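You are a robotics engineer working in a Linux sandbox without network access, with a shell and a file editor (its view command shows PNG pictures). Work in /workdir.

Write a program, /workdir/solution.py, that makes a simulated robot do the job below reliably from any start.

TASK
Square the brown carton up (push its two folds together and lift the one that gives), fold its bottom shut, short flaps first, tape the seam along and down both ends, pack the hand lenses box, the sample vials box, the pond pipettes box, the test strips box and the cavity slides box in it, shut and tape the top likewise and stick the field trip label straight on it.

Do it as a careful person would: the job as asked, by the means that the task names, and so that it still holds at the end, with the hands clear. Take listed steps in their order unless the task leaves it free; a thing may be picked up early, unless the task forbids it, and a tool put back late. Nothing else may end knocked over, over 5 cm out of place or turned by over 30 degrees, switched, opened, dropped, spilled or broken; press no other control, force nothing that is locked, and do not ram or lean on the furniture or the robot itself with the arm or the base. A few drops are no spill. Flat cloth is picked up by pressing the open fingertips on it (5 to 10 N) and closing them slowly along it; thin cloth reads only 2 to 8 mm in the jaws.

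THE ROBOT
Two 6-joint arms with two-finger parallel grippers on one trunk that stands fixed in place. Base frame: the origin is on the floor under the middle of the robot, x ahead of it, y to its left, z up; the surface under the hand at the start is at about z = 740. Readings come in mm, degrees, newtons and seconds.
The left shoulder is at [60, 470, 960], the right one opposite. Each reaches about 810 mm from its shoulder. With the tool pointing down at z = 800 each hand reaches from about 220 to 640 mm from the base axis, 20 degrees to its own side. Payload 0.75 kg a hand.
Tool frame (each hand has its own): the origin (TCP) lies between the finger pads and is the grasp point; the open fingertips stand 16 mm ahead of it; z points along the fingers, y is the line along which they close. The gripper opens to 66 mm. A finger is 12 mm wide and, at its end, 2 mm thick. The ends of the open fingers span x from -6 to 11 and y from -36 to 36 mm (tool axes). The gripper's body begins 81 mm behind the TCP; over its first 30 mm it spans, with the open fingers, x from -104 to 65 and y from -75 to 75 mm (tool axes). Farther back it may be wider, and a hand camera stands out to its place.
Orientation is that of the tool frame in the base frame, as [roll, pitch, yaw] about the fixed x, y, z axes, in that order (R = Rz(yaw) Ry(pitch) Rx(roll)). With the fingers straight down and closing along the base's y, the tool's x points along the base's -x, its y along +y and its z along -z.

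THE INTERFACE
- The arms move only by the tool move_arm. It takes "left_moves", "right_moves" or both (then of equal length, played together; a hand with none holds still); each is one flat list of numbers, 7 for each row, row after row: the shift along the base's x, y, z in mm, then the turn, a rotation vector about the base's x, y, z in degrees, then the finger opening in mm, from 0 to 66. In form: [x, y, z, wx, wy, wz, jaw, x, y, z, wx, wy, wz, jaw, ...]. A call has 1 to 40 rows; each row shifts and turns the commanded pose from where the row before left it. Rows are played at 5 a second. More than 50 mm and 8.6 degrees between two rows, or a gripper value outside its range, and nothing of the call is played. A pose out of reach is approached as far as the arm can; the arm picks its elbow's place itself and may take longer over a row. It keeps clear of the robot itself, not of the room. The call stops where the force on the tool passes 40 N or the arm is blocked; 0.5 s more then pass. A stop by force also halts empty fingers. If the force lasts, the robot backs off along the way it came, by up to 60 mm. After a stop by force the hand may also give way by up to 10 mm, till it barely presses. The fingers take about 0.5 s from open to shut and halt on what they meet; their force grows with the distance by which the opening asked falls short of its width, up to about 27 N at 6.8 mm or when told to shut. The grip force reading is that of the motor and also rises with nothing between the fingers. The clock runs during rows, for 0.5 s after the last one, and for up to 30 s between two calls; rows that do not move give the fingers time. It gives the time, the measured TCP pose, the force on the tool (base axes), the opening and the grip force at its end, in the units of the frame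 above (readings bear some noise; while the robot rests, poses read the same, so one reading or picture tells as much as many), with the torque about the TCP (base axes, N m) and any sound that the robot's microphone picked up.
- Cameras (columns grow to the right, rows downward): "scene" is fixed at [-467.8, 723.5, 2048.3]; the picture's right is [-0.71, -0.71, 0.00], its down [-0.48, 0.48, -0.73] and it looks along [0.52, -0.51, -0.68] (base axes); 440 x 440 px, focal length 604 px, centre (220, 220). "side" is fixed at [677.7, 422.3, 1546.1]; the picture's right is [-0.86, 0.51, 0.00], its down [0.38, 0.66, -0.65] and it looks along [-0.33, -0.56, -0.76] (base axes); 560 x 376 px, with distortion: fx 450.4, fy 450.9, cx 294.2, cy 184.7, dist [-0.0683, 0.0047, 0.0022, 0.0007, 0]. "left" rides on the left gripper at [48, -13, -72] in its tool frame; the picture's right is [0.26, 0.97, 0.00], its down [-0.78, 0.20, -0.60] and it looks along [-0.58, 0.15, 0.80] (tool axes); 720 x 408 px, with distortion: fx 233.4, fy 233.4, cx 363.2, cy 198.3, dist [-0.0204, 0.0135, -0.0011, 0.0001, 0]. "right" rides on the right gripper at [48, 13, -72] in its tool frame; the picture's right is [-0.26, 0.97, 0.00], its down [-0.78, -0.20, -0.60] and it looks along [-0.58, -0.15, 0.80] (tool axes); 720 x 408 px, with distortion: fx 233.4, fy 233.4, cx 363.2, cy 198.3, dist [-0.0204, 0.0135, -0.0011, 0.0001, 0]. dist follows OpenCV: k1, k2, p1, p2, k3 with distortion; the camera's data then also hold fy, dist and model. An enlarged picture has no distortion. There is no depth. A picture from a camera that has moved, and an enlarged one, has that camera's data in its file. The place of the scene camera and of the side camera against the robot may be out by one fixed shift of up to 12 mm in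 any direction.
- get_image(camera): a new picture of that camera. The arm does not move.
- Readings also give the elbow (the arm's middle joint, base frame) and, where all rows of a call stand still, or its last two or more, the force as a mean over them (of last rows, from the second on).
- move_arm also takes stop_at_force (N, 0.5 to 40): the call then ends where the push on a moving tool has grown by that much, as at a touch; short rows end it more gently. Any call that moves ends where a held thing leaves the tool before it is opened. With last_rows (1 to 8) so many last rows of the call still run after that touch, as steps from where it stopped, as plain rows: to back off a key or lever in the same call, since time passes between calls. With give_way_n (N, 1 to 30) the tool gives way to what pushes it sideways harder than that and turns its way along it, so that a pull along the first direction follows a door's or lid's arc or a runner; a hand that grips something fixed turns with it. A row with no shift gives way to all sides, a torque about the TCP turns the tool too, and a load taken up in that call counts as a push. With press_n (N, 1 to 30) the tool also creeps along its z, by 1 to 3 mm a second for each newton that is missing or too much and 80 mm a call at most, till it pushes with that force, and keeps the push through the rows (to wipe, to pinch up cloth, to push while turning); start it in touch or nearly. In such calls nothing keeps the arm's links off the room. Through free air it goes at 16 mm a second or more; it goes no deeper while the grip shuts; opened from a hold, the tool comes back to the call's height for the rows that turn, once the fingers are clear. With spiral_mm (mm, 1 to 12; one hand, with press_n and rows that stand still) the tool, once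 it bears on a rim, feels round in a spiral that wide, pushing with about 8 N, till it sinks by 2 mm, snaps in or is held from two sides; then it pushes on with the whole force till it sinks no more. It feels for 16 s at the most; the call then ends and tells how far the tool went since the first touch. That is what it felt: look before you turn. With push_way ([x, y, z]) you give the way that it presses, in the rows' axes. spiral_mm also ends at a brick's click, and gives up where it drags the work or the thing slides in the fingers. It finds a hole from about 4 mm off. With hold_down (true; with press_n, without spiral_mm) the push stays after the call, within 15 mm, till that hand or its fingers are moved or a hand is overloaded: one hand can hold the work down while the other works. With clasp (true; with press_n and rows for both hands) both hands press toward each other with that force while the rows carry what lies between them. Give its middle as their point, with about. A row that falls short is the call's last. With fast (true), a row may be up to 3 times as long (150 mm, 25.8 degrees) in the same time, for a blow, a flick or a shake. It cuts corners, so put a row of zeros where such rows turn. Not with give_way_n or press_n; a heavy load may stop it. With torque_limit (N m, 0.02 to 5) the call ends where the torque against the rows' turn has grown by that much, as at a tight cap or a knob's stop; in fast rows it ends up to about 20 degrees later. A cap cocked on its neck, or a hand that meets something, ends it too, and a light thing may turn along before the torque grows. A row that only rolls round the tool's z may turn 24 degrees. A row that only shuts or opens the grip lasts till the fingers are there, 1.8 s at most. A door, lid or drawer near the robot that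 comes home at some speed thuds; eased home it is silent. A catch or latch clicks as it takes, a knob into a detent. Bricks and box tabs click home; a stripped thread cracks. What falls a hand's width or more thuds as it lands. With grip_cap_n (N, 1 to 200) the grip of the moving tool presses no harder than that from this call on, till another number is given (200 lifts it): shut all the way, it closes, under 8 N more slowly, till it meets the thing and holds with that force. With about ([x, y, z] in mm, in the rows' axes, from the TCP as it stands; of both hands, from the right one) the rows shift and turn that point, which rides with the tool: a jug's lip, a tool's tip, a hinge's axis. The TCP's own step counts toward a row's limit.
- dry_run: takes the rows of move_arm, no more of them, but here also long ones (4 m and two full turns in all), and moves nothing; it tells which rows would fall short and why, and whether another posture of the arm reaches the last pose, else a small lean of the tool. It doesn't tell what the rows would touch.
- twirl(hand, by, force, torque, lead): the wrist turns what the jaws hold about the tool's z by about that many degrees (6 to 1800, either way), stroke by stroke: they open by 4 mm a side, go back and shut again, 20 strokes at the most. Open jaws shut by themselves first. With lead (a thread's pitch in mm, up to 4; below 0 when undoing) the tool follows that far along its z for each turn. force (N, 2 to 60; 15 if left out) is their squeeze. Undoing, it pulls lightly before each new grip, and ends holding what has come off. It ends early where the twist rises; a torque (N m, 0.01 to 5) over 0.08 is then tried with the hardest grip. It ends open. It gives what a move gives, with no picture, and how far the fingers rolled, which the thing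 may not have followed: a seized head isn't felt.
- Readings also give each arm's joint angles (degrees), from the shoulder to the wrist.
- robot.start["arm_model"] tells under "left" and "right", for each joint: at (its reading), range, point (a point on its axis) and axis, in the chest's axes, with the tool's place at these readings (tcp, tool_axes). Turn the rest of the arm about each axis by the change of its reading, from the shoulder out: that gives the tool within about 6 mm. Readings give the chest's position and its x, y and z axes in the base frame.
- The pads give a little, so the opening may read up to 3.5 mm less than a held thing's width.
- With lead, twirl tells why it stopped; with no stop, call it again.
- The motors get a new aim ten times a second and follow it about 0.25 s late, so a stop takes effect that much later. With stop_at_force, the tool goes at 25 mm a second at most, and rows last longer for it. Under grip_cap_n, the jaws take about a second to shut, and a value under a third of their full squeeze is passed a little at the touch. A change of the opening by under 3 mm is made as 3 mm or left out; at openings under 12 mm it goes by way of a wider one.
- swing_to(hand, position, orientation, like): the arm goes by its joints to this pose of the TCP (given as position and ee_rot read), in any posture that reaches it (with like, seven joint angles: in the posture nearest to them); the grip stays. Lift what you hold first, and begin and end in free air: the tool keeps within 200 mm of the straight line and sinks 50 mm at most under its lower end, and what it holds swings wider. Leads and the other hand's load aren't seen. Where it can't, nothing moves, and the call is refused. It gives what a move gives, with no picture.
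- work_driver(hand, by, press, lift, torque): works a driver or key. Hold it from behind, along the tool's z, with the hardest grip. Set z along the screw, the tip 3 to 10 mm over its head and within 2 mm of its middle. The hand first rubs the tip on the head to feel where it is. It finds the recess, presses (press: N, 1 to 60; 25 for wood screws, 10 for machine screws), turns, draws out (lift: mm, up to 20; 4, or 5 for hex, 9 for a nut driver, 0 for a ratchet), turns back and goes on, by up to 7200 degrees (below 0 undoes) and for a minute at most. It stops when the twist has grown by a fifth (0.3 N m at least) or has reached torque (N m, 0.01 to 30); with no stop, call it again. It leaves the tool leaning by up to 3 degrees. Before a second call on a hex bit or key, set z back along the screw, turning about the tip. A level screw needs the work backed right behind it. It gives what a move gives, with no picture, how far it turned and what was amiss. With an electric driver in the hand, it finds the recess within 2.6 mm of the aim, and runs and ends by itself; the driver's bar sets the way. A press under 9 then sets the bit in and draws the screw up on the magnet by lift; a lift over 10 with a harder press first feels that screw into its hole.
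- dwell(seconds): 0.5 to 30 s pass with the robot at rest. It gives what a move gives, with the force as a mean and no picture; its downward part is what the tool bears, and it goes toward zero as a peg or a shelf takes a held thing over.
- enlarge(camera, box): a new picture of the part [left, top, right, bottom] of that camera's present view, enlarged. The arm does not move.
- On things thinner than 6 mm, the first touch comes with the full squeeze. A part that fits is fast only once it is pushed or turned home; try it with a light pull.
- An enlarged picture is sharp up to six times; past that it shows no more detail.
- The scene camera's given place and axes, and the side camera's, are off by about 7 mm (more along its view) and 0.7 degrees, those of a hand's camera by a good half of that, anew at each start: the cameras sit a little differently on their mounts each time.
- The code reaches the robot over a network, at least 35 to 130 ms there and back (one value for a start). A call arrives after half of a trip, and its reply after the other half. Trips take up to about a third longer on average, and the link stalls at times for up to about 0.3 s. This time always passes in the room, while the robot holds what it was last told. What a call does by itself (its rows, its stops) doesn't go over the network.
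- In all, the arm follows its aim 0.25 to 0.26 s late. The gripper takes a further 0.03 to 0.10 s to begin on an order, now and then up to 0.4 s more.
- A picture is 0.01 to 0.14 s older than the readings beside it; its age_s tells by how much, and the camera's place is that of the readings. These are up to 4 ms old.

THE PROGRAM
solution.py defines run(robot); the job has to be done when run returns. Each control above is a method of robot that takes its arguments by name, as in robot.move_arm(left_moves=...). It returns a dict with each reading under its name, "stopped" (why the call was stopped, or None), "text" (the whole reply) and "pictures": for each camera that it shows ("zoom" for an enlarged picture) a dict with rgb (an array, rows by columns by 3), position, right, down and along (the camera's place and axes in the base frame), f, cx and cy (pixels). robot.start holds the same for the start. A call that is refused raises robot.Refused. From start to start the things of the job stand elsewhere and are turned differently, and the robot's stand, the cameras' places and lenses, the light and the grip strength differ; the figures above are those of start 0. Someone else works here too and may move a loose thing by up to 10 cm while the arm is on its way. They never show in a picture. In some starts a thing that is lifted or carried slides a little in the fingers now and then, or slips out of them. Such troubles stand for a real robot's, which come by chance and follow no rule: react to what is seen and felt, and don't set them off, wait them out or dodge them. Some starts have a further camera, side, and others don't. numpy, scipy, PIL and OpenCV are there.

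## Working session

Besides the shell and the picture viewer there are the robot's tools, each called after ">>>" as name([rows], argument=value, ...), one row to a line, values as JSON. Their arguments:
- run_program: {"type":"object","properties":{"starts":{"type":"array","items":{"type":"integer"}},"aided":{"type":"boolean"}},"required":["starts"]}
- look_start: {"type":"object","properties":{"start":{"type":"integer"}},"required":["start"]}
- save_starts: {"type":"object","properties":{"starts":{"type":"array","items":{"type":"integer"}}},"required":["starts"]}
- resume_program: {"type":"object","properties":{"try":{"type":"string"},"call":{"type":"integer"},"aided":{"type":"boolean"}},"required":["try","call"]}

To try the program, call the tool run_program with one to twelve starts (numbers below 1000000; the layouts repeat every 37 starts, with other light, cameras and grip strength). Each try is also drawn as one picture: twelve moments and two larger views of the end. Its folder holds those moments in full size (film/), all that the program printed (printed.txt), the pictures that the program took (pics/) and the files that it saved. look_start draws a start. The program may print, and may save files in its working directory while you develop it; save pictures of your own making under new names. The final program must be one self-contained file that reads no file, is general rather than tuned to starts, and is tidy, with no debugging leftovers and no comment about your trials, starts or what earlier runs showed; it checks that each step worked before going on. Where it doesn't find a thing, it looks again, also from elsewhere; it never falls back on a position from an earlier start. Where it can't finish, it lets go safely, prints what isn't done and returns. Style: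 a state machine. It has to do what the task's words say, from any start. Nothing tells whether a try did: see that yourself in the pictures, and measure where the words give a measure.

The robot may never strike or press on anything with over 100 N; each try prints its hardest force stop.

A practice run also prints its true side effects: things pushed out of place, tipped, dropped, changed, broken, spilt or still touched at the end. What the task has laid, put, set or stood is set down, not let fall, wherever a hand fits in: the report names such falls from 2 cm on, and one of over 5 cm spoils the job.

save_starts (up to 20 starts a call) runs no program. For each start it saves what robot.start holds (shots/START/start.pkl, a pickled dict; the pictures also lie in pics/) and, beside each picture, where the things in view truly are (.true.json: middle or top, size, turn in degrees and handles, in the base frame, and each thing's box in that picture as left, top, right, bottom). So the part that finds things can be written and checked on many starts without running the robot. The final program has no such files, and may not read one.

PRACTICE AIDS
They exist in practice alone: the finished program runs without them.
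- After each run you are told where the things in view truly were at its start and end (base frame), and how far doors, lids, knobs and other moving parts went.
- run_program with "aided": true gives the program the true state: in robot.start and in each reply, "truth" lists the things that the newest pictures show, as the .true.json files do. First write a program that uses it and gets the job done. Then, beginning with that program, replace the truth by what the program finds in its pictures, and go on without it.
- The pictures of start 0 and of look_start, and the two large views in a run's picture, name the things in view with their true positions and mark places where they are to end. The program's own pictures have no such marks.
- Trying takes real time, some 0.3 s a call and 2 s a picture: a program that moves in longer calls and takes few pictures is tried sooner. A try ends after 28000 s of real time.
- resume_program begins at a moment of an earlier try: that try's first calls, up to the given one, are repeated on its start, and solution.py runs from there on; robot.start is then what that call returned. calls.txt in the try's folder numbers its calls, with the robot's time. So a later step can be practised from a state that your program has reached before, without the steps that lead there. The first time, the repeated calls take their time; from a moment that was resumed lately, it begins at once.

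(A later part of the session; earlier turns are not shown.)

>>> run_program(starts=[7402,7403,7405,7406,7407,7410,7415,7417], aided=true)

```text
start 7402: the program ran to its end; ended at 1193 s after 866 calls; force stops 0; side effects: none; picture: runs/162_start7402/film.png
truly, at the start (base frame, mm): brown carton middle [264.0, -189.0, 743.0], turned -91.0 degrees; hand lenses box middle [535.0, -9.0, 756.0], turned 53.0 degrees; brown carton inside top [224.0, -188.0, 815.0], turned -91.0 degrees; sample vials box middle [540.0, 93.0, 757.0], turned -178.0 degrees; pond pipettes box middle [365.0, 236.0, 754.0], turned -177.0 degrees; test strips box middle [292.0, 42.0, 753.0], turned -160.0 degrees; cavity slides box middle [390.0, 66.0, 751.0], turned 79.0 degrees; field trip label middle [581.0, -153.0, 815.0], turned -95.0 degrees; brown carton back top flap middle [343.0, -330.0, 752.0], turned to 0.0 degrees (shut 90.0, open 0.0); brown carton back wall middle [262.0, -329.0, 752.0], turned to 178.0 degrees (shut 90.0, open 0.0); brown carton front top flap middle [345.0, -190.0, 743.0], turned to 0.0 degrees (shut 90.0, open 0.0); brown carton right wall middle [262.0, -364.0, 746.0], turned to 2.0 degrees (shut 90.0, open 0.0); brown carton left top flap middle [342.0, -154.0, 750.0], turned to 0.0 degrees (shut 90.0, open 0.0); label feeder middle [613.0, -156.0, 777.0], turned -95.0 degrees; brown carton left wall middle [264.0, -154.0, 750.0], turned to 2.0 degrees (shut 90.0, open 0.0); carton leaflet middle [717.0, -459.0, 873.0], turned -90.0 degrees
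truly, at the end (base frame, mm): brown carton middle [436.0, -150.0, 789.0], turned -94.0 degrees; hand lenses box middle [362.0, -111.0, 764.0], turned 177.0 degrees; brown carton inside top [365.0, -146.0, 749.0], turned -94.0 degrees; sample vials box middle [359.0, -180.0, 765.0], turned 177.0 degrees; test strips box middle [350.0, -96.0, 794.0], turned 176.0 degrees; cavity slides box middle [345.0, -200.0, 794.0], turned 176.0 degrees; field trip label middle [397.0, -150.0, 836.0], turned -5.0 degrees; red tape gun middle [437.0, -604.0, 769.0], turned 5.0 degrees; brown carton right top flap middle [358.0, -220.0, 831.0], turned to 90.0 degrees (shut 90.0, open 0.0); brown carton right wall middle [358.0, -256.0, 789.0], turned to 87.2 degrees (shut 90.0, open 0.0); brown carton back top flap middle [328.0, -150.0, 834.0], turned to 90.2 degrees (shut 90.0, open 0.0); brown carton front top flap middle [401.0, -148.0, 834.0], turned to 90.3 degrees (shut 90.0, open 0.0)
truly, parts that move: brown carton back top flap turns from 90 (shut) to 0 (open) degrees: 0 at the start, -75.5 to 90.3 on the way, 90.2 at the end; brown carton back wall turns from 90 (shut) to 0 (open) degrees: 178 at the start, 45 to 178 on the way, 92.8 at the end; brown carton front top flap turns from 90 (shut) to 0 (open) degrees: 0 at the start, -102.7 to 90.3 on the way, 90.3 at the end; brown carton right wall turns from 90 (shut) to 0 (open) degrees: 2 at the start, 2 to 135 on the way, 87.2 at the end; brown carton left top flap turns from 90 (shut) to 0 (open) degrees: 0 at the start, -59 to 109.6 on the way, 90 at the end; brown carton left wall turns from 90 (shut) to 0 (open) degrees: 2 at the start, 2 to 135 on the way, 87.2 at the end; brown carton left bottom flap turns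 from 90 (shut) to 0 (open) degrees: 0 at the start, 0 to 105.7 on the way, 89.7 at the end; brown carton front bottom flap turns from 90 (shut) to 0 (open) degrees: 0 at the start, -4.3 to 90.4 on the way, 90 at the end
The job is done.

start 7403: the program ran to its end; ended at 1306 s after 927 calls; force stops 0; side effects: none; picture: runs/162_start7403/film.png
truly, at the start (base frame, mm): brown carton middle [352.0, -262.0, 743.0], turned -100.0 degrees; hand lenses box middle [301.0, 65.0, 756.0], turned 169.0 degrees; brown carton inside top [313.0, -256.0, 815.0], turned -100.0 degrees; sample vials box middle [374.0, -25.0, 757.0], turned -18.0 degrees; pond pipettes box middle [400.0, 89.0, 754.0], turned -89.0 degrees; test strips box middle [520.0, 184.0, 753.0], turned 179.0 degrees; cavity slides box middle [500.0, 88.0, 751.0], turned 158.0 degrees; field trip label middle [635.0, -134.0, 815.0], turned -106.0 degrees; brown carton left wall middle [358.0, -228.0, 750.0], turned to 2.0 degrees (shut 90.0, open 0.0); brown carton left bottom flap middle [281.0, -215.0, 750.0], turned to 0.0 degrees (shut 90.0, open 0.0); brown carton front bottom flap middle [271.0, -249.0, 743.0], turned to 0.0 degrees (shut 90.0, open 0.0); brown carton left top flap middle [434.0, -241.0, 750.0], turned to 0.0 degrees (shut 90.0, open 0.0); brown carton front top flap middle [432.0, -276.0, 743.0], turned to 0.0 degrees (shut 90.0, open 0.0); brown carton back wall middle [328.0, -400.0, 752.0], turned to 178.0 degrees (shut 90.0, open 0.0); brown carton back bottom flap middle [248.0, -386.0, 752.0], turned to 0.0 degrees (shut 90.0, open 0.0); brown carton back top flap middle [408.0, -414.0, 752.0], turned to 0.0 degrees (shut 90.0, open 0.0)
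truly, at the end (base frame, mm): brown carton middle [434.0, -171.0, 789.0], turned -98.0 degrees; hand lenses box middle [373.0, -128.0, 764.0], turned 172.0 degrees; brown carton inside top [363.0, -161.0, 749.0], turned -98.0 degrees; sample vials box middle [361.0, -200.0, 765.0], turned 171.0 degrees; pond pipettes box middle [361.0, -162.0, 796.0], turned 170.0 degrees; test strips box middle [360.0, -113.0, 794.0], turned 171.0 degrees; cavity slides box middle [343.0, -216.0, 794.0], turned 171.0 degrees; field trip label middle [395.0, -167.0, 837.0], turned -8.0 degrees; brown carton right top flap middle [351.0, -235.0, 831.0], turned to 89.8 degrees (shut 90.0, open 0.0); brown carton right wall middle [348.0, -270.0, 789.0], turned to 87.3 degrees (shut 90.0, open 0.0); red tape gun middle [484.0, -628.0, 769.0], turned 10.0 degrees; brown carton back top flap middle [326.0, -163.0, 834.0], turned to 90.1 degrees (shut 90.0, open 0.0); brown carton front top flap middle [398.0, -166.0, 834.0], turned to 90.2 degrees (shut 90.0, open 0.0)
truly, parts that move: brown carton left wall turns from 90 (shut) to 0 (open) degrees: 2 at the start, 2 to 135 on the way, 87.3 at the end; brown carton left bottom flap turns from 90 (shut) to 0 (open) degrees: 0 at the start, 0 to 103.1 on the way, 89.7 at the end; brown carton front bottom flap turns from 90 (shut) to 0 (open) degrees: 0 at the start, -4.7 to 90.4 on the way, 90 at the end; brown carton left top flap turns from 90 (shut) to 0 (open) degrees: 0 at the start, -60.9 to 108.7 on the way, 89.8 at the end; brown carton front top flap turns from 90 (shut) to 0 (open) degrees: 0 at the start, -100.4 to 90.2 on the way, 90.2 at the end; brown carton back wall turns from 90 (shut) to 0 (open) degrees: 178 at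 the start, 45 to 178 on the way, 92.7 at the end; brown carton back bottom flap turns from 90 (shut) to 0 (open) degrees: 0 at the start, -9 to 90.3 on the way, 90 at the end; brown carton back top flap turns from 90 (shut) to 0 (open) degrees: 0 at the start, -68.1 to 90.3 on the way, 90.1 at the end
pack_boxes: the sample vials box is not in the jaws
pack_boxes: a move fell short: stopped in row 6 (left hand): the held thing left the tool; the commanded pose is now the measured one
The job is done.

start 7405: the program ran to its end; ended at 373 s after 361 calls; force stops 0; side effects: none; picture: runs/162_start7405/film.png
truly, at the start (base frame, mm): brown carton middle [284.0, -173.0, 743.0], turned -95.0 degrees; hand lenses box middle [285.0, 153.0, 756.0], turned -177.0 degrees; brown carton inside top [245.0, -170.0, 815.0], turned -95.0 degrees; sample vials box middle [513.0, 109.0, 757.0], turned 143.0 degrees; pond pipettes box middle [389.0, 139.0, 754.0], turned 65.0 degrees; test strips box middle [267.0, 290.0, 753.0], turned 147.0 degrees; cavity slides box middle [290.0, 66.0, 751.0], turned 153.0 degrees; field trip label middle [511.0, -57.0, 815.0], turned -87.0 degrees; brown carton front top flap middle [365.0, -180.0, 743.0], turned to 0.0 degrees (shut 90.0, open 0.0); brown carton left top flap middle [364.0, -145.0, 750.0], turned to 0.0 degrees (shut 90.0, open 0.0); brown carton back top flap middle [354.0, -319.0, 752.0], turned to 0.0 degrees (shut 90.0, open 0.0); brown carton left wall middle [287.0, -138.0, 750.0], turned to 2.0 degrees (shut 90.0, open 0.0); brown carton back wall middle [273.0, -313.0, 752.0], turned to 178.0 degrees (shut 90.0, open 0.0); brown carton right top flap middle [347.0, -354.0, 746.0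], turned to -0.0 degrees (shut 90.0, open 0.0); brown carton left bottom flap middle [210.0, -132.0, 750.0], turned to 0.0 degrees (shut 90.0, open 0.0); brown carton front bottom flap middle [203.0, -167.0, 743.0], turned to 0.0 degrees (shut 90.0, open 0.0)
truly, at the end (base frame, mm): hand lenses box middle [510.0, 228.0, 756.0], turned 151.0 degrees; brown carton inside top [221.0, -177.0, 815.0], turned -60.0 degrees; sample vials box middle [267.0, 391.0, 757.0], turned 159.0 degrees; pond pipettes box middle [426.0, 349.0, 754.0], turned 162.0 degrees; test strips box middle [267.0, 290.0, 753.0], turned 147.0 degrees; cavity slides box middle [389.0, 267.0, 751.0], turned 148.0 degrees; field trip label middle [511.0, -57.0, 815.0], turned -87.0 degrees; red tape gun middle [387.0, -556.0, 769.0], turned -4.0 degrees; brown carton back bottom flap middle [256.0, -319.0, 752.0], turned to 0.0 degrees (shut 90.0, open 0.0); brown carton right wall middle [344.0, -308.0, 746.0], turned to 2.0 degrees (shut 90.0, open 0.0); brown carton back wall middle [326.0, -278.0, 752.0], turned to 178.0 degrees (shut 90.0, open 0.0); brown carton right top flap middle [410.0, -269.0, 746.0], turned to 0.0 degrees (shut 90.0, open 0.0); brown carton back top flap middle [396.0, -236.0, 752.0], turned to 0.0 degrees (shut 90.0, open 0.0)
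truly, parts that move: brown carton front top flap turns from 90 (shut) to 0 (open) degrees: 0 at the start, 0 to 0 on the way, 0 at the end; brown carton left top flap turns from 90 (shut) to 0 (open) degrees: 0 at the start, 0 to 0 on the way, 0 at the end; brown carton back top flap turns from 90 (shut) to 0 (open) degrees: 0 at the start, 0 to 0 on the way, 0 at the end; brown carton left wall turns from 90 (shut) to 0 (open) degrees: 2 at the start, 2 to 2 on the way, 2 at the end; brown carton back wall turns from 90 (shut) to 0 (open) degrees: 178 at the start, 178 to 178 on the way, 178 at the end; brown carton right top flap turns from 90 (shut) to 0 (open) degrees: -0 at the start, -0 to -0 on the way, 0 at the end; brown carton left bottom flap turns from 90 (shut) to 0 (open) degrees: 0 at the start, 0 to 0 on the way, 0 at the end; brown carton front bottom flap turns from 90 (shut) to 0 (open) degrees: 0 at the start, 0 to 0 on the way, 0 at the end
clear_site: a move fell short: stopped in row 6 (left hand): the held thing left the tool; the commanded pose is now the measured one
drag_carton: a move fell short: row 1 (row 1: the arm would meet the robot's body; short by 13.0 mm and 0.0 degrees)
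drag_carton: a move fell short: row 5 (row 5: the arm would meet the robot's body; short by 13.0 mm and 0.0 degrees)
drag_carton: a move fell short: row 5 (row 5: the arm would meet the robot's body; short by 12.0 mm and 0.0 degrees)
drag_carton: a move fell short: row 5 (row 5: the arm would meet the robot's body; short by 13.0 mm and 0.0 degrees)
drag_carton: a move fell short: row 5 (row 5: the arm would meet the robot's body; short by 12.0 mm and 0.0 degrees)
drag_carton: a move fell short: row 5 (row 5: the arm would meet the robot's body; short by 12.0 mm and 0.0 degrees)
Not done: square the carton up, fold the bottom shut, tape the bottom, pack the hand lenses box, pack the sample vials box, pack the pond pipettes box, pack the test strips box, pack the cavity slides box, fold the top shut, tape the top, stick the label on straight, put the tape gun back

start 7406: the program ran to its end; ended at 1135 s after 805 calls; force stops 0; side effects: none; picture: runs/162_start7406/film.png
truly, at the start (base frame, mm): brown carton middle [358.0, -195.0, 743.0], turned -96.0 degrees; hand lenses box middle [368.0, 31.0, 756.0], turned 90.0 degrees; brown carton inside top [319.0, -191.0, 815.0], turned -96.0 degrees; sample vials box middle [491.0, 51.0, 757.0], turned 72.0 degrees; pond pipettes box middle [417.0, 201.0, 754.0], turned 137.0 degrees; test strips box middle [288.0, 131.0, 753.0], turned 90.0 degrees; cavity slides box middle [293.0, 253.0, 751.0], turned -77.0 degrees; field trip label middle [598.0, -87.0, 815.0], turned -112.0 degrees; brown carton front top flap middle [439.0, -204.0, 743.0], turned to 0.0 degrees (shut 90.0, open 0.0); brown carton left top flap middle [439.0, -169.0, 750.0], turned to 0.0 degrees (shut 90.0,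 open 0.0); brown carton back top flap middle [423.0, -343.0, 752.0], turned to 0.0 degrees (shut 90.0, open 0.0); brown carton left wall middle [362.0, -160.0, 750.0], turned to 2.0 degrees (shut 90.0, open 0.0); brown carton back wall middle [343.0, -334.0, 752.0], turned to 178.0 degrees (shut 90.0, open 0.0); brown carton right top flap middle [416.0, -378.0, 746.0], turned to -0.0 degrees (shut 90.0, open 0.0); brown carton right wall middle [339.0, -369.0, 746.0], turned to 2.0 degrees (shut 90.0, open 0.0); brown carton left bottom flap middle [285.0, -152.0, 750.0], turned to 0.0 degrees (shut 90.0, open 0.0)
truly, at the end (base frame, mm): brown carton middle [430.0, -148.0, 789.0], turned -91.0 degrees; hand lenses box middle [363.0, -103.0, 765.0], turned 179.0 degrees; brown carton inside top [359.0, -147.0, 749.0], turned -91.0 degrees; sample vials box middle [361.0, -174.0, 765.0], turned -179.0 degrees; pond pipettes box middle [358.0, -147.0, 793.0], turned 179.0 degrees; test strips box middle [346.0, -88.0, 794.0], turned 179.0 degrees; cavity slides box middle [343.0, -192.0, 794.0], turned 179.0 degrees; field trip label middle [325.0, -149.0, 836.0], turned 179.0 degrees; red tape gun middle [411.0, -616.0, 769.0], turned -6.0 degrees; brown carton right top flap middle [356.0, -220.0, 831.0], turned to 90.0 degrees (shut 90.0, open 0.0); brown carton right wall middle [357.0, -256.0, 789.0], turned to 88.3 degrees (shut 90.0, open 0.0); brown carton back top flap middle [322.0, -150.0, 834.0], turned to 90.3 degrees (shut 90.0, open 0.0); brown carton front top flap middle [395.0, -147.0, 834.0], turned to 90.2 degrees (shut 90.0, open 0.0); brown carton right bottom flap middle [356.0, -220.0, 747.0], turned to 89.7 degrees (shut 90.0, open 0.0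)
truly, parts that move: brown carton front top flap turns from 90 (shut) to 0 (open) degrees: 0 at the start, -100.3 to 90.3 on the way, 90.2 at the end; brown carton left top flap turns from 90 (shut) to 0 (open) degrees: 0 at the start, -57.6 to 109.5 on the way, 90 at the end; brown carton back top flap turns from 90 (shut) to 0 (open) degrees: 0 at the start, -62 to 90.3 on the way, 90.3 at the end; brown carton left wall turns from 90 (shut) to 0 (open) degrees: 2 at the start, 2 to 135 on the way, 88.3 at the end; brown carton back wall turns from 90 (shut) to 0 (open) degrees: 178 at the start, 45 to 178 on the way, 91.7 at the end; brown carton right top flap turns from 90 (shut) to 0 (open) degrees: -0 at the start, -78.1 to 107.2 on the way, 90 at the end; brown carton right wall turns from 90 (shut) to 0 (open) degrees: 2 at the start, 2 to 135 on the way, 88.3 at the end; brown carton left bottom flap turns from 90 (shut) to 0 (open) degrees: 0 at the start, -0.4 to 104.9 on the way, 89.7 at the end
The job is done.

start 7407: the program ran to its end; ended at 1322 s after 960 calls; force stops 0; side effects: none; picture: runs/162_start7407/film.png
truly, at the start (base frame, mm): brown carton middle [408.0, -100.0, 743.0], turned -104.0 degrees; hand lenses box middle [546.0, 43.0, 756.0], turned -86.0 degrees; brown carton inside top [370.0, -91.0, 815.0], turned -104.0 degrees; sample vials box middle [409.0, 133.0, 757.0], turned -12.0 degrees; pond pipettes box middle [219.0, 67.0, 755.0], turned -99.0 degrees; test strips box middle [285.0, 196.0, 753.0], turned 101.0 degrees; cavity slides box middle [420.0, 255.0, 751.0], turned -62.0 degrees; field trip label middle [632.0, 59.0, 815.0], turned -104.0 degrees; brown carton front bottom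 flap middle [329.0, -81.0, 743.0], turned to 0.0 degrees (shut 90.0, open 0.0); brown carton back bottom flap middle [296.0, -217.0, 752.0], turned to 0.0 degrees (shut 90.0, open 0.0); brown carton left bottom flap middle [342.0, -48.0, 750.0], turned to 0.0 degrees (shut 90.0, open 0.0); brown carton right bottom flap middle [291.0, -252.0, 746.0], turned to -0.0 degrees (shut 90.0, open 0.0); brown carton left wall middle [417.0, -66.0, 750.0], turned to 2.0 degrees (shut 90.0, open 0.0); brown carton back wall middle [375.0, -236.0, 752.0], turned to 178.0 degrees (shut 90.0, open 0.0); brown carton right wall middle [366.0, -270.0, 746.0], turned to 2.0 degrees (shut 90.0, open 0.0); brown carton left top flap middle [492.0, -85.0, 750.0], turned to 0.0 degrees (shut 90.0, open 0.0)
truly, at the end (base frame, mm): brown carton middle [446.0, -167.0, 789.0], turned -97.0 degrees; hand lenses box middle [384.0, -131.0, 764.0], turned 172.0 degrees; brown carton inside top [374.0, -159.0, 749.0], turned -97.0 degrees; sample vials box middle [378.0, -199.0, 765.0], turned 173.0 degrees; pond pipettes box middle [372.0, -166.0, 796.0], turned 174.0 degrees; test strips box middle [371.0, -120.0, 794.0], turned 174.0 degrees; cavity slides box middle [357.0, -220.0, 794.0], turned 174.0 degrees; field trip label middle [343.0, -157.0, 836.0], turned 174.0 degrees; red tape gun middle [404.0, -490.0, 769.0], turned 21.0 degrees; brown carton right top flap middle [364.0, -233.0, 831.0], turned to 90.0 degrees (shut 90.0, open 0.0); brown carton right wall middle [362.0, -268.0, 789.0], turned to 87.2 degrees (shut 90.0, open 0.0); brown carton back top flap middle [338.0, -161.0, 834.0], turned to 90.3 degrees (shut 90.0, open 0.0); brown carton front top flap middle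 [410.0, -163.0, 834.0], turned to 90.2 degrees (shut 90.0, open 0.0); brown carton right bottom flap middle [364.0, -233.0, 747.0], turned to 89.7 degrees (shut 90.0, open 0.0); brown carton back wall middle [302.0, -157.0, 789.0], turned to 92.8 degrees (shut 90.0, open 0.0)
truly, parts that move: brown carton front bottom flap turns from 90 (shut) to 0 (open) degrees: 0 at the start, -4.2 to 90.3 on the way, 90 at the end; brown carton back bottom flap turns from 90 (shut) to 0 (open) degrees: 0 at the start, -7.1 to 90.3 on the way, 90 at the end; brown carton left bottom flap turns from 90 (shut) to 0 (open) degrees: 0 at the start, 0 to 104.3 on the way, 89.7 at the end; brown carton right bottom flap turns from 90 (shut) to 0 (open) degrees: -0 at the start, -0 to 105 on the way, 89.7 at the end; brown carton left wall turns from 90 (shut) to 0 (open) degrees: 2 at the start, 2 to 135 on the way, 87.2 at the end; brown carton back wall turns from 90 (shut) to 0 (open) degrees: 178 at the start, 45 to 178 on the way, 92.8 at the end; brown carton right wall turns from 90 (shut) to 0 (open) degrees: 2 at the start, 2 to 135 on the way, 87.2 at the end; brown carton left top flap turns from 90 (shut) to 0 (open) degrees: 0 at the start, -59.4 to 108.8 on the way, 90 at the end
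clear_site: the pond pipettes box is not in the jaws
clear_site: the pond pipettes box is not in the jaws
clear_site: the pond pipettes box has left the jaws
The job is done.

start 7410: the program ran to its end; ended at 1194 s after 832 calls; force stops 0; side effects: none; picture: runs/162_start7410/film.png
truly, at the start (base frame, mm): brown carton middle [386.0, -222.0, 743.0], turned -90.0 degrees; hand lenses box middle [260.0, 22.0, 756.0], turned 110.0 degrees; brown carton inside top [347.0, -222.0, 815.0], turned -90.0 degrees; sample vials box middle [495.0, 161.0, 757.0], turned -101.0 degrees; pond pipettes box middle [245.0, 262.0, 754.0], turned 32.0 degrees; test strips box middle [484.0, 49.0, 753.0], turned 128.0 degrees; cavity slides box middle [401.0, 137.0, 751.0], turned 87.0 degrees; field trip label middle [594.0, -43.0, 815.0], turned -94.0 degrees; brown carton back top flap middle [468.0, -362.0, 752.0], turned to 0.0 degrees (shut 90.0, open 0.0); brown carton back wall middle [387.0, -362.0, 752.0], turned to 178.0 degrees (shut 90.0, open 0.0); brown carton front top flap middle [468.0, -222.0, 743.0], turned to 0.0 degrees (shut 90.0, open 0.0); brown carton left top flap middle [464.0, -186.0, 750.0], turned to 0.0 degrees (shut 90.0, open 0.0); brown carton back bottom flap middle [305.0, -362.0, 752.0], turned to 0.0 degrees (shut 90.0, open 0.0); brown carton left wall middle [386.0, -187.0, 750.0], turned to 2.0 degrees (shut 90.0, open 0.0); brown carton front bottom flap middle [305.0, -222.0, 743.0], turned to 0.0 degrees (shut 90.0, open 0.0); brown carton left bottom flap middle [309.0, -187.0, 750.0], turned to 0.0 degrees (shut 90.0, open 0.0)
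truly, at the end (base frame, mm): brown carton middle [439.0, -143.0, 789.0], turned -87.0 degrees; hand lenses box middle [366.0, -108.0, 765.0], turned -179.0 degrees; brown carton inside top [367.0, -146.0, 749.0], turned -87.0 degrees; pond pipettes box middle [365.0, -145.0, 795.0], turned 4.0 degrees; test strips box middle [348.0, -94.0, 794.0], turned -178.0 degrees; field trip label middle [398.0, -147.0, 837.0], turned 2.0 degrees; red tape gun middle [377.0, -604.0, 769.0], turned 1.0 degrees; brown carton right top flap middle [370.0, -220.0, 831.0], turned to 89.8 degrees (shut 90.0, open 0.0); brown carton right wall middle [372.0, -255.0, 789.0], turned to 88.0 degrees (shut 90.0, open 0.0); brown carton back top flap middle [331.0, -153.0, 834.0], turned to 90.1 degrees (shut 90.0, open 0.0); brown carton front top flap middle [403.0, -145.0, 835.0], turned to 90.1 degrees (shut 90.0, open 0.0); brown carton back wall middle [296.0, -154.0, 789.0], turned to 92.0 degrees (shut 90.0, open 0.0)
truly, parts that move: brown carton back top flap turns from 90 (shut) to 0 (open) degrees: 0 at the start, -65.4 to 90.3 on the way, 90.1 at the end; brown carton back wall turns from 90 (shut) to 0 (open) degrees: 178 at the start, 45 to 178 on the way, 92 at the end; brown carton front top flap turns from 90 (shut) to 0 (open) degrees: 0 at the start, -96.6 to 90.1 on the way, 90.1 at the end; brown carton left top flap turns from 90 (shut) to 0 (open) degrees: 0 at the start, -53.8 to 109.2 on the way, 89.8 at the end; brown carton back bottom flap turns from 90 (shut) to 0 (open) degrees: 0 at the start, -7.1 to 90 on the way, 90 at the end; brown carton left wall turns from 90 (shut) to 0 (open) degrees: 2 at the start, 2 to 135 on the way, 88 at the end; brown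 carton front bottom flap turns from 90 (shut) to 0 (open) degrees: 0 at the start, -2.6 to 90.4 on the way, 90 at the end; brown carton left bottom flap turns from 90 (shut) to 0 (open) degrees: 0 at the start, 0 to 105.3 on the way, 89.7 at the end
The job is done.

start 7415: the program ran to its end; ended at 1224 s after 829 calls; force stops 0; side effects: none; picture: runs/162_start7415/film.png
truly, at the start (base frame, mm): brown carton middle [411.0, -152.0, 743.0], turned -124.0 degrees; hand lenses box middle [380.0, 184.0, 756.0], turned -88.0 degrees; brown carton inside top [379.0, -130.0, 815.0], turned -124.0 degrees; sample vials box middle [465.0, 81.0, 757.0], turned 61.0 degrees; pond pipettes box middle [517.0, 231.0, 754.0], turned 78.0 degrees; test strips box middle [593.0, 173.0, 753.0], turned 96.0 degrees; cavity slides box middle [317.0, 314.0, 751.0], turned -149.0 degrees; field trip label middle [609.0, -108.0, 815.0], turned -86.0 degrees; brown carton back wall middle [332.0, -268.0, 752.0], turned to 178.0 degrees (shut 90.0, open 0.0); brown carton left wall middle [431.0, -124.0, 750.0], turned to 2.0 degrees (shut 90.0, open 0.0); brown carton back bottom flap middle [265.0, -222.0, 752.0], turned to 0.0 degrees (shut 90.0, open 0.0); brown carton front bottom flap middle [344.0, -107.0, 743.0], turned to 0.0 degrees (shut 90.0, open 0.0); brown carton back top flap middle [399.0, -314.0, 752.0], turned to 0.0 degrees (shut 90.0, open 0.0); brown carton left bottom flap middle [367.0, -80.0, 750.0], turned to 0.0 degrees (shut 90.0, open 0.0); brown carton front top flap middle [479.0, -198.0, 743.0], turned to 0.0 degrees (shut 90.0, open 0.0); brown carton right wall middle [312.0, -297.0, 746.0], turned to 2.0 degrees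 (shut 90.0, open 0.0)
truly, at the end (base frame, mm): brown carton middle [435.0, -145.0, 789.0], turned -91.0 degrees; hand lenses box middle [366.0, -107.0, 764.0], turned 179.0 degrees; brown carton inside top [363.0, -143.0, 749.0], turned -91.0 degrees; sample vials box middle [363.0, -174.0, 765.0], turned 177.0 degrees; pond pipettes box middle [366.0, -141.0, 795.0], turned 179.0 degrees; test strips box middle [353.0, -92.0, 794.0], turned 178.0 degrees; cavity slides box middle [344.0, -194.0, 794.0], turned 177.0 degrees; field trip label middle [395.0, -147.0, 836.0], turned -1.0 degrees; brown carton right top flap middle [360.0, -217.0, 831.0], turned to 89.8 degrees (shut 90.0, open 0.0); red tape gun middle [493.0, -545.0, 769.0], turned 11.0 degrees; brown carton right wall middle [360.0, -253.0, 789.0], turned to 87.3 degrees (shut 90.0, open 0.0); brown carton back top flap middle [327.0, -148.0, 834.0], turned to 90.1 degrees (shut 90.0, open 0.0); brown carton front top flap middle [399.0, -144.0, 834.0], turned to 90.2 degrees (shut 90.0, open 0.0); brown carton back wall middle [291.0, -148.0, 789.0], turned to 92.7 degrees (shut 90.0, open 0.0)
truly, parts that move: brown carton back wall turns from 90 (shut) to 0 (open) degrees: 178 at the start, 45 to 178 on the way, 92.7 at the end; brown carton left wall turns from 90 (shut) to 0 (open) degrees: 2 at the start, 2 to 135 on the way, 87.3 at the end; brown carton back bottom flap turns from 90 (shut) to 0 (open) degrees: 0 at the start, -6 to 90.4 on the way, 90 at the end; brown carton front bottom flap turns from 90 (shut) to 0 (open) degrees: 0 at the start, -0.7 to 90.3 on the way, 90 at the end; brown carton back top flap turns from 90 (shut) to 0 (open) degrees: 0 at the start, -74.6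 to 90.3 on the way, 90.1 at the end; brown carton left bottom flap turns from 90 (shut) to 0 (open) degrees: 0 at the start, 0 to 105.3 on the way, 89.7 at the end; brown carton front top flap turns from 90 (shut) to 0 (open) degrees: 0 at the start, -97.2 to 90.2 on the way, 90.2 at the end; brown carton right wall turns from 90 (shut) to 0 (open) degrees: 2 at the start, 2 to 135 on the way, 87.3 at the end
The job is done.

start 7417: the program ran to its end; ended at 1165 s after 807 calls; force stops 0; side effects: none; picture: runs/162_start7417/film.png
truly, at the start (base frame, mm): brown carton middle [336.0, -130.0, 743.0], turned -96.0 degrees; hand lenses box middle [310.0, 114.0, 756.0], turned -177.0 degrees; brown carton inside top [297.0, -126.0, 815.0], turned -96.0 degrees; sample vials box middle [274.0, 245.0, 757.0], turned 27.0 degrees; pond pipettes box middle [394.0, 274.0, 754.0], turned -152.0 degrees; test strips box middle [558.0, 225.0, 753.0], turned -111.0 degrees; cavity slides box middle [572.0, 91.0, 751.0], turned 36.0 degrees; field trip label middle [562.0, -37.0, 815.0], turned -99.0 degrees; brown carton left wall middle [340.0, -95.0, 750.0], turned to 2.0 degrees (shut 90.0, open 0.0); brown carton back wall middle [322.0, -269.0, 752.0], turned to 178.0 degrees (shut 90.0, open 0.0); brown carton left bottom flap middle [262.0, -88.0, 750.0], turned to 0.0 degrees (shut 90.0, open 0.0); brown carton front bottom flap middle [255.0, -122.0, 743.0], turned to 0.0 degrees (shut 90.0, open 0.0); brown carton back bottom flap middle [241.0, -261.0, 752.0], turned to 0.0 degrees (shut 90.0, open 0.0); brown carton left top flap middle [417.0, -103.0, 750.0], turned to 0.0 degrees (shut 90.0, open 0.0); brown carton front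 top flap middle [417.0, -138.0, 743.0], turned to 0.0 degrees (shut 90.0, open 0.0); brown carton back top flap middle [403.0, -278.0, 752.0], turned to 0.0 degrees (shut 90.0, open 0.0)
truly, at the end (base frame, mm): brown carton middle [437.0, -159.0, 789.0], turned -94.0 degrees; hand lenses box middle [375.0, -125.0, 764.0], turned 174.0 degrees; brown carton inside top [365.0, -154.0, 749.0], turned -94.0 degrees; sample vials box middle [367.0, -193.0, 765.0], turned 177.0 degrees; pond pipettes box middle [363.0, -160.0, 795.0], turned 178.0 degrees; test strips box middle [359.0, -116.0, 794.0], turned 175.0 degrees; cavity slides box middle [352.0, -213.0, 794.0], turned 175.0 degrees; field trip label middle [332.0, -155.0, 837.0], turned 177.0 degrees; red tape gun middle [412.0, -511.0, 769.0], turned 9.0 degrees; brown carton right top flap middle [358.0, -228.0, 831.0], turned to 90.0 degrees (shut 90.0, open 0.0); brown carton right wall middle [357.0, -264.0, 789.0], turned to 87.2 degrees (shut 90.0, open 0.0); brown carton back top flap middle [329.0, -158.0, 834.0], turned to 90.3 degrees (shut 90.0, open 0.0); brown carton front top flap middle [401.0, -157.0, 834.0], turned to 90.2 degrees (shut 90.0, open 0.0)
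truly, parts that move: brown carton left wall turns from 90 (shut) to 0 (open) degrees: 2 at the start, 2 to 135 on the way, 87.2 at the end; brown carton back wall turns from 90 (shut) to 0 (open) degrees: 178 at the start, 45 to 178 on the way, 92.8 at the end; brown carton left bottom flap turns from 90 (shut) to 0 (open) degrees: 0 at the start, -0.5 to 105.5 on the way, 89.7 at the end; brown carton front bottom flap turns from 90 (shut) to 0 (open) degrees: 0 at the start, -6 to 90.4 on the way, 90 at the end; brown carton back bottom flap turns from 90 (shut) to 0 (open) degrees: 0 at the start, -9.7 to 90.1 on the way, 90 at the end; brown carton left top flap turns from 90 (shut) to 0 (open) degrees: 0 at the start, -60.9 to 108.5 on the way, 90 at the end; brown carton front top flap turns from 90 (shut) to 0 (open) degrees: 0 at the start, -96.9 to 90.3 on the way, 90.2 at the end; brown carton back top flap turns from 90 (shut) to 0 (open) degrees: 0 at the start, -74.1 to 90.3 on the way, 90.3 at the end
The job is done.
```

```bash
cd /workdir && sed -n '/== drag_carton/,$p' runs/162_start7405/log.txt | grep -v "lenses\|vials\|pipette\|strips\|slides\|cavity" | cut -c1-230 | head -50; sed -n '/def plan_drag/,/def raise_fold/p' src/job.py; grep -n "def " src/job.py | sed -n 7,22p
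```

```text
== drag_carton 151 t181
   drag [(np.True_, 77), (np.True_, 82)]
   C #155 Rscsi 318 0.92 d0.8 ly [ 281.5 -239.5  -94.4    1.3] [0 0 0 0] | err [ 0.9  0.7  0.2 -0.7] [0 0 0 0] 
   C #162 Rscsi 283 0.84 d0.8 ly [ 293.  -224.9  -97.1    2. ] [0 0 0 0] | err [0.1 1.4 0.4 0. ] [0 0 0 0] 
   drag [(np.True_, 68), (np.True_, 56)]
   C #166 Rscsi 243 0.86 d1.0 ly [ 292.6 -226.5  -97.6    2. ] [0 0 0 0] | err [-0.5 -0.3 -0.1  0. ] [0 0 0 0] 
   C #173 Rscsi 263 0.91 d0.8 ly [ 292.7 -213.1  -59.6    2. ] [0 0 0 0] | err [ 0.4  1.5 -0.1  0. ] [0 0 0 0] 
   drag [(np.True_, 8), (np.True_, 120)]
   C #177 Rscsi 299 0.89 d0.9 ly [ 292.6 -213.3  -59.7    2. ] [0 0 0 0] | err [ 0.   1.2 -0.2  0. ] [0 0 0 0] 
178 t208 r p[229.7 -97.5 798. ] e[-0.5 -0.7 14. ] F[1. 2. 2.] w66.0  right hand out of reach, approached as far as the arm can=row 4 (row 4: the arm would meet the robot's body; short by 3.0 mm and 0.0 degrees)
179 t209 r p[229.6 -97.6 797.9] e[-0.6 -0.8 13.9] F[1. 2. 4.] w66.0  right hand out of reach, approached as far as the arm can=row 1 (row 1: the arm would meet the robot's body; short by 13.0 mm and 0.0 degrees)
!! TROUBLE drag_carton 179 a move fell short: row 1 (row 1: the arm would meet the robot's body; short by 13.0 mm and 0.0 degrees)
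   PEEK 180 Bb=0 Bt=0 Bw=178 Fb=0 Ft=0 Lb=0 Lt=0 Lw=2 Rw=2
== take_stock 180 t0
   C #188 scsi 253 0.96 d1.4 ly [ 293.4 -213.3  -59.6    2.3] [0 0 0 0] | err [ 0.9  1.4 -0.2  0.3] [0 0 0 0] 
   C #194 LRscsi 478 0.91 d0.7 ly [ 292.9 -213.6  -59.4    1.5] [0 0 0 0] | err [ 0.4  0.9  0.1 -0.5] [0 0 0 0] 
== clear_site 209 t0
== drag_carton 209 t0
   drag [(np.True_, 8), (np.True_, 121)]
   C #213 Rscsi 309 0.91 d0.8 ly [ 293.3 -212.8  -59.6    1.5] [0 0 0 0] | err [ 0.8  1.7 -0.1 -0.5] [0 0 0 0] 
214 t240 r p[230.5 -97.4 795.6] e[ 0.5  0.  11.6] F[0. 0. 3.] w66.0  right hand out of reach, approached as far as the arm can=row 5 (row 5: the arm would meet the robot's body; short by 13.0 mm and 0.0 degrees)
!! TROUBLE drag_carton 214 a move fell short: row 5 (row 5: the arm would meet the robot's body; short by 13.0 mm and 0.0 degrees)
   PEEK 215 Bb=0 Bt=0 Bw=178 Fb=0 Ft=0 Lb=0 Lt=0 Lw=2 Rw=2
== take_stock 215 t0
   C #223 scsi 253 0.95 d1.4 ly [ 293.5 -213.1  -59.6    2.3] [0 0 0 0] | err [ 1.1  1.5 -0.1  0.3] [0 0 0 0] 
   C #229 LRscsi 472 0.93 d0.7 ly [ 292.6 -213.8  -59.4    1.3] [0 0 0 0] | err [ 0.2  0.8  0.1 -0.7] [0 0 0 0] 
== clear_site 244 t0
== drag_carton 244 t0
   drag [(np.True_, 8), (np.True_, 121)]
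   C #248 Rscsi 305 0.95 d0.9 ly [ 293.3 -212.7  -59.4    1.3] [0 0 0 0] | err [ 0.8  1.8  0.  -0.7] [0 0 0 0] 
249 t271 r p[229.  -96.8 798.5] e[-0.9  0.8 14.5] F[1. 2. 3.] w66.0  right hand out of reach, approached as far as the arm can=row 5 (row 5: the arm would meet the robot's body; short by 12.0 mm and 0.0 degrees)
!! TROUBLE drag_carton 249 a move fell short: row 5 (row 5: the arm would meet the robot's body; short by 12.0 mm and 0.0 degrees)
   PEEK 250 Bb=0 Bt=0 Bw=178 Fb=0 Ft=0 Lb=0 Lt=0 Lw=2 Rw=2
== take_stock 250 t0
   C #258 scsi 255 0.96 d1.4 ly [ 293.4 -213.1  -59.6    2.3] [0 0 0 0] | err [ 1.   1.5 -0.1  0.3] [0 0 0 0] 
   C #264 LRscsi 477 0.94 d0.7 ly [ 292.9 -213.8  -59.4    1.4] [0 0 0 0] | err [ 0.5  0.8  0.1 -0.6] [0 0 0 0] 
== clear_site 279 t0
== drag_carton 279 t0
   drag [(np.True_, 8), (np.True_, 121)]
   C #283 Rscsi 307 0.90 d0.8 ly [ 292.7 -213.   -59.3    1.4] [0 0 0 0] | err [ 0.1  1.5  0.2 -0.6] [0 0 0 0] 
284 t302 r p[228.8 -97.6 796.4] e[-1.3 -0.  12.4] F[1. 2. 4.] w66.0  right hand out of reach, approached as far as the arm can=row 5 (row 5: the arm would meet the robot's body; short by 13.0 mm and 0.0 degrees)
!! TROUBLE drag_carton 284 a move fell short: row 5 (row 5: the arm would meet the robot's body; short by 13.0 mm and 0.0 degrees)
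   PEEK 285 Bb=0 Bt=0 Bw=178 Fb=0 Ft=0 Lb=0 Lt=0 Lw=2 Rw=2
== take_stock 285 t0
   C #293 scsi 254 0.94 d1.4 ly [ 293.4 -213.1  -59.6    2.2] [0 0 0 0] | err [ 1.   1.6 -0.1  0.2] [0 0 0 0] 
   C #299 LRscsi 488 0.94 d0.7 ly [ 293.3 -213.6  -59.5    1.6] [0 0 0 0] | err [ 0.9  0.9  0.  -0.4] [0 0 0 0] 
== clear_site 314 t0
== drag_carton 314 t0
   drag [(np.True_, 9), (np.True_, 120)]
   C #318 Rscsi 316 0.96 d0.9 ly [ 292.9 -212.9  -59.4    1.6] [0 0 0 0] | err [ 0.4  1.6  0.1 -0.4] [0 0 0 0] 
110:    def bring_back(self):
117:    def find_fallen_gun(self, point):
122:    def topple_gun(self):
136:    def hoist_gun(self):
148:    def recover_gun(self):
168:    def survey(self):
192:    def site(self, stance):
203:    def clear_site(self):
212:    def drag_carton(self):
239:    def raise_fold(self, heights):
246:        def tips():
249:        def span():
281:    def open_carton(self):
306:    def carry_carton(self, end, grip, dips, turn):
310:        def stops():
319:        def both(*way, **how):
```

```bash
cd /workdir && cat src/kin.py; sed -n 1,72p src/worker.py
```

```text
import numpy as np
from scipy.spatial.transform import Rotation

X, Y, Z = np.eye(3)
SIDE = {"left": -1.0, "right": 1.0}
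SHOULDER = {"left": np.array([60.0, 470.0, 960.0]), "right": np.array([60.0, -470.0, 960.0])}
UPPER_ARM, FOREARM, HAND = np.array([59.55, 0.0, 300.0]), 300.0, 199.8
JOINT_LOW = np.array([-175.0, -104.0, 2.0, -175.0, -105.0, -175.0])
JOINT_HIGH = np.array([175.0, 70.0, 178.0, 175.0, 126.0, 175.0])


def vec(*values):
    return np.array(values, float)


def unit(v):
    return np.asarray(v, float) / np.linalg.norm(v)


def rot(axis, degrees):
    return from_rotvec(unit(axis) * degrees)


def rotvec(matrix):
    return np.degrees(Rotation.from_matrix(matrix).as_rotvec())


def from_rotvec(degrees):
    return cv2.Rodrigues(np.radians(np.asarray(degrees, float)))[0]


def pose(matrix=None, position=(0, 0, 0)):
    T = np.eye(4)
    if matrix is not None:
        T[:3, :3] = matrix
    T[:3, 3] = position
    return T


def apply(T, points):
    return np.asarray(points, float) @ T[:3, :3].T + T[:3, 3]


def inverse(T):
    return pose(T[:3, :3].T, -T[:3, :3].T @ T[:3, 3])


def frame(z, x=None, y=None):
    """Axes with the given z and with x (or y) as near as can be to the given one."""
    z = unit(z)
    if x is None:
        x = np.cross(y, z)
    x = unit(x - z * np.dot(x, z))
    return np.column_stack([x, np.cross(z, x), z])


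def heading(yaw, dip=0.0):
    a, d = np.radians(yaw), np.radians(dip)
    return vec(np.cos(a) * np.cos(d), np.sin(a) * np.cos(d), -np.sin(d))


def wrap(degrees, period=360.0):
    return (degrees + period / 2) % period - period / 2


def forward(hand, q):
    """Tool pose, elbow and wrist for six joint angles."""
    s = SIDE[hand]
    R = rot(Z, s * q[0]) @ rot(Y, q[1])
    elbow = SHOULDER[hand] + R @ UPPER_ARM
    R = R @ rot(Y, q[2])
    wrist = elbow + R[:, 2] * FOREARM
    R = R @ rot(Z, s * q[3]) @ rot(Y, q[4]) @ rot(Z, s * q[5])
    return pose(R, wrist + R[:, 2] * HAND), elbow, wrist


def postures(hand, T):
    """The joint angles, elbow up, that give this tool pose, whatever the joints' ranges."""
    s = SIDE[hand]
    w = T[:3, 3] - T[:3, 2] * HAND - SHOULDER[hand]
    upper, span = np.linalg.norm(UPPER_ARM), np.linalg.norm(w)
    c = (span ** 2 - upper ** 2 - FOREARM ** 2) / (2 * upper * FOREARM)
    if abs(c) >= 1:
        return []
    bend = np.arccos(c)
    offset = np.arctan2(UPPER_ARM[0], UPPER_ARM[2])
    lean = np.arctan2(np.hypot(w[0], w[1]), w[2]) - np.arctan2(FOREARM * np.sin(bend), upper + FOREARM * c)
    q0, q1, q2 = np.degrees([np.arctan2(w[1], w[0]), lean - offset, bend + offset])
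    M = (rot(Z, q0) @ rot(Y, q1 + q2)).T @ T[:3, :3]
    found = []
    for k in (1, -1):
        q4 = np.degrees(np.arctan2(k * np.hypot(M[0, 2], M[1, 2]), M[2, 2]))
        q3 = np.degrees(np.arctan2(k * M[1, 2], k * M[0, 2]))
        q5 = np.degrees(np.arctan2(k * M[2, 1], -k * M[2, 0]))
        found.append(vec(s * q0, q1, q2, s * q3, q4, s * q5))
    return found


def joint_margin(q):
    return min(np.min(q - JOINT_LOW), np.min(JOINT_HIGH - q), q[2] - 26.0, q[4] - 6.0)


def nearest_posture(hand, T, like):
    """The joint angles for T that go on from the angles `like`, or None if T is too far."""
    found = [like + wrap(q - like) for q in postures(hand, T)]
    return min(found, key=lambda q: np.abs(q - like).sum()) if found else None


def blend(A, B, t):
    turn = from_rotvec(rotvec(B[:3, :3] @ A[:3, :3].T) * t)
    return pose(turn @ A[:3, :3], A[:3, 3] * (1 - t) + B[:3, 3] * t)


def gap(A, B):
    """Distance (mm) and angle (degrees) between two poses."""
    return np.linalg.norm(B[:3, 3] - A[:3, 3]), np.linalg.norm(rotvec(B[:3, :3] @ A[:3, :3].T))


def shifted(T, by):
    return pose(T[:3, :3], T[:3, 3] + by)


def aimed(yaw, dip=90.0, roll=0.0):
    """Tool axes that head `yaw` and dip below level; with no roll the hand camera is underneath."""
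    return frame(heading(yaw, dip), x=-heading(yaw, dip - 90)) @ rot(Z, roll)


def placed(axes, point, at):
    """The pose with these axes that has its own `point` at the place `at`."""
    return pose(axes, np.asarray(at, float) - axes @ np.asarray(point, float))


def yaw_of(T):
    return np.degrees(np.arctan2(T[1, 0], T[0, 0]))


def bearing(hand, point):
    """The heading from a shoulder to a point."""
    x, y = point[:2] - SHOULDER[hand][:2]
    return np.degrees(np.arctan2(y, x))


def follow(hand, poses, q):
    """Joint angles through a list of poses, going on from q; None if one is too far."""
    track = []
    for T in poses:
        q = nearest_posture(hand, T, q)
        if q is None:
            return None
        track.append(q)
    return track


def best_posture(hand, poses):
    """The joint angles for the first of these poses, and the degrees that the joints keep to spare through all."""
    fine = poses[:1] + [blend(A, B, t) for A, B in zip(poses, poses[1:]) for t in (0.5, 1.0)]
    found = postures(hand, poses[0])
    track = follow(hand, fine, found[0]) if found else None
    return (found[0], min(map(joint_margin, track))) if track else (None, -np.inf)


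def sag(hand, q):
    """How far each joint hangs below its command under the arm's own weight (degrees)."""
    T, elbow, wrist = forward(hand, q)
    s, top = SIDE[hand], SHOULDER[hand]
    across, forearm = rot(Z, s * q[0])[:, 1], unit(wrist - elbow)
    masses = [(0.8, top + 0.7 * (elbow - top)), (0.73, elbow + 187 * forearm), (0.67, wrist + 82 * T[:3, 2])]

    def torque(axis, point, first):
        return sum(axis @ np.cross(at - point, -0.00981 * mass * Z) for mass, at in masses[first:])

    pitch = rot(forearm, s * q[3]) @ across
    return vec(0, 0.13 * torque(across, top, 0), 0.14 * torque(across, elbow, 1),
               0.7 * torque(s * forearm, wrist, 2), 0.2 * torque(pitch, wrist, 2), 0)


GIVE = vec(0.72, 0.21, 0.18, 0.7, 0.3, 1.0)


def loaded(hand, T, *pushes):
    """The pose to command so that the soft arm stands at T while it exerts these forces, each at its point."""
    found = postures(hand, T)
    if not found:
        return T
    q = found[0]
    nudged = [forward(hand, q + d)[0] @ inverse(T) for d in np.eye(6) * 0.01]
    torques = sum(np.array([np.dot(apply(N, point) - point, force) for N in nudged]) for force, point in pushes)
    return forward(hand, q + GIVE * np.degrees(torques) / 10)[0]


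OTHER = dict(zip(HANDS, HANDS[::-1]))
FEEDER = (-62, -27, -80), (62, 96, 1)
ROUND_FEEDER = [((-68, -36, -80), (68, 96, 6)), ((-36, -55, -4), (36, 0, 4))]


class Worker:
    """Knows where the things are, looks for them, and moves the arms among them."""

    def __init__(self, rig, eyes):
        self.rig, self.eyes = rig, eyes
        self.carton, self.boxes, self.gun, self.label, self.edge = None, {}, None, None, None
        self.load, self.exits, self.busy = {}, {}, set()

    def box_blocks(self, *left_out):
        return [block(T, -BOXES[name] / 2, BOXES[name] / 2) for name, T in self.boxes.items() if name not in left_out]

    def things(self, *left_out):
        """The fixed and the loose things as obstacles."""
        blocks = FIXTURES + self.box_blocks(*left_out)
        if self.carton and "carton" not in left_out:
            blocks += self.carton.blocks()
            if self.carton.end == "top" and self.boxes:
                blocks += self.carton.folded(left=SPLAYED).blocks()
        if self.gun is not None and "gun" not in left_out:
            blocks += [block(self.gun, *part) for part in GUN_PARTS]
        if self.label is not None:
            blocks.append(block(self.label, *FEEDER))
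            if "label" not in left_out:
                blocks += [block(self.label, *part) for part in ROUND_FEEDER]
        return blocks

    def clear_of_body(self, hand, T):
        """Whether the robot, which goes by its motors' readings, takes a hand at this pose to be clear of its body."""
        q = best_posture(hand, [T])[0]
        return q is not None and clearance(apply(forward(hand, self.rig.arms[hand].command(q))[0], HAND_SKIN), FIXTURES) > 2

    def go(self, hand, joints, jaw=None, without=()):
        arm, other = self.rig.arms[hand], self.rig.arms[OTHER[hand]]
        blocks = self.things(*without) + arm_blocks(other.hand, other.joints, other.width)
        on_tool = np.vstack([hand_skin(max(arm.width, jaw or 0)), self.load.get(hand, np.zeros((0, 3)))])
        way = find_way(hand, arm.goal_joints, joints, on_tool, blocks)
        arm.jaw = arm.jaw if jaw is None else float(jaw)
        self.rig.sweep({hand: way})

    def begin(self, hand, poses, jaw=None, without=()):
        """Brings a hand through free air to the first of these poses, in a posture that serves for all of them."""
        joints, spare = best_posture(hand, poses)
        if spare < -2:
            raise Trouble(f"the {hand} arm cannot reach {poses[0][:3, 3].round()}")
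        self.go(hand, joints, jaw, without)

    def park(self, *hands):
        for hand in hands:
            if np.abs(self.rig.arms[hand].goal_joints - PARKED[hand]).max() > 3:
                self.go(hand, PARKED[hand])
            if hand in self.rig.adrift:
                self.rig.renew(hand)

    def look_out(self, hand, T):
        """Brings a hand to a pose that keeps well clear of everything, if it does."""
        joints, spare = best_posture(hand, [T])
        other = self.rig.arms[OTHER[hand]]
        blocks = self.things() + arm_blocks(other.hand, other.joints, other.width)
        if spare < 3 or clearance(arm_skin(hand, joints, hand_skin(OPEN)), blocks) < 40:
            return False
        with contextlib.suppress(Trouble):
            self.go(hand, joints, OPEN)
            return True
        return False
```

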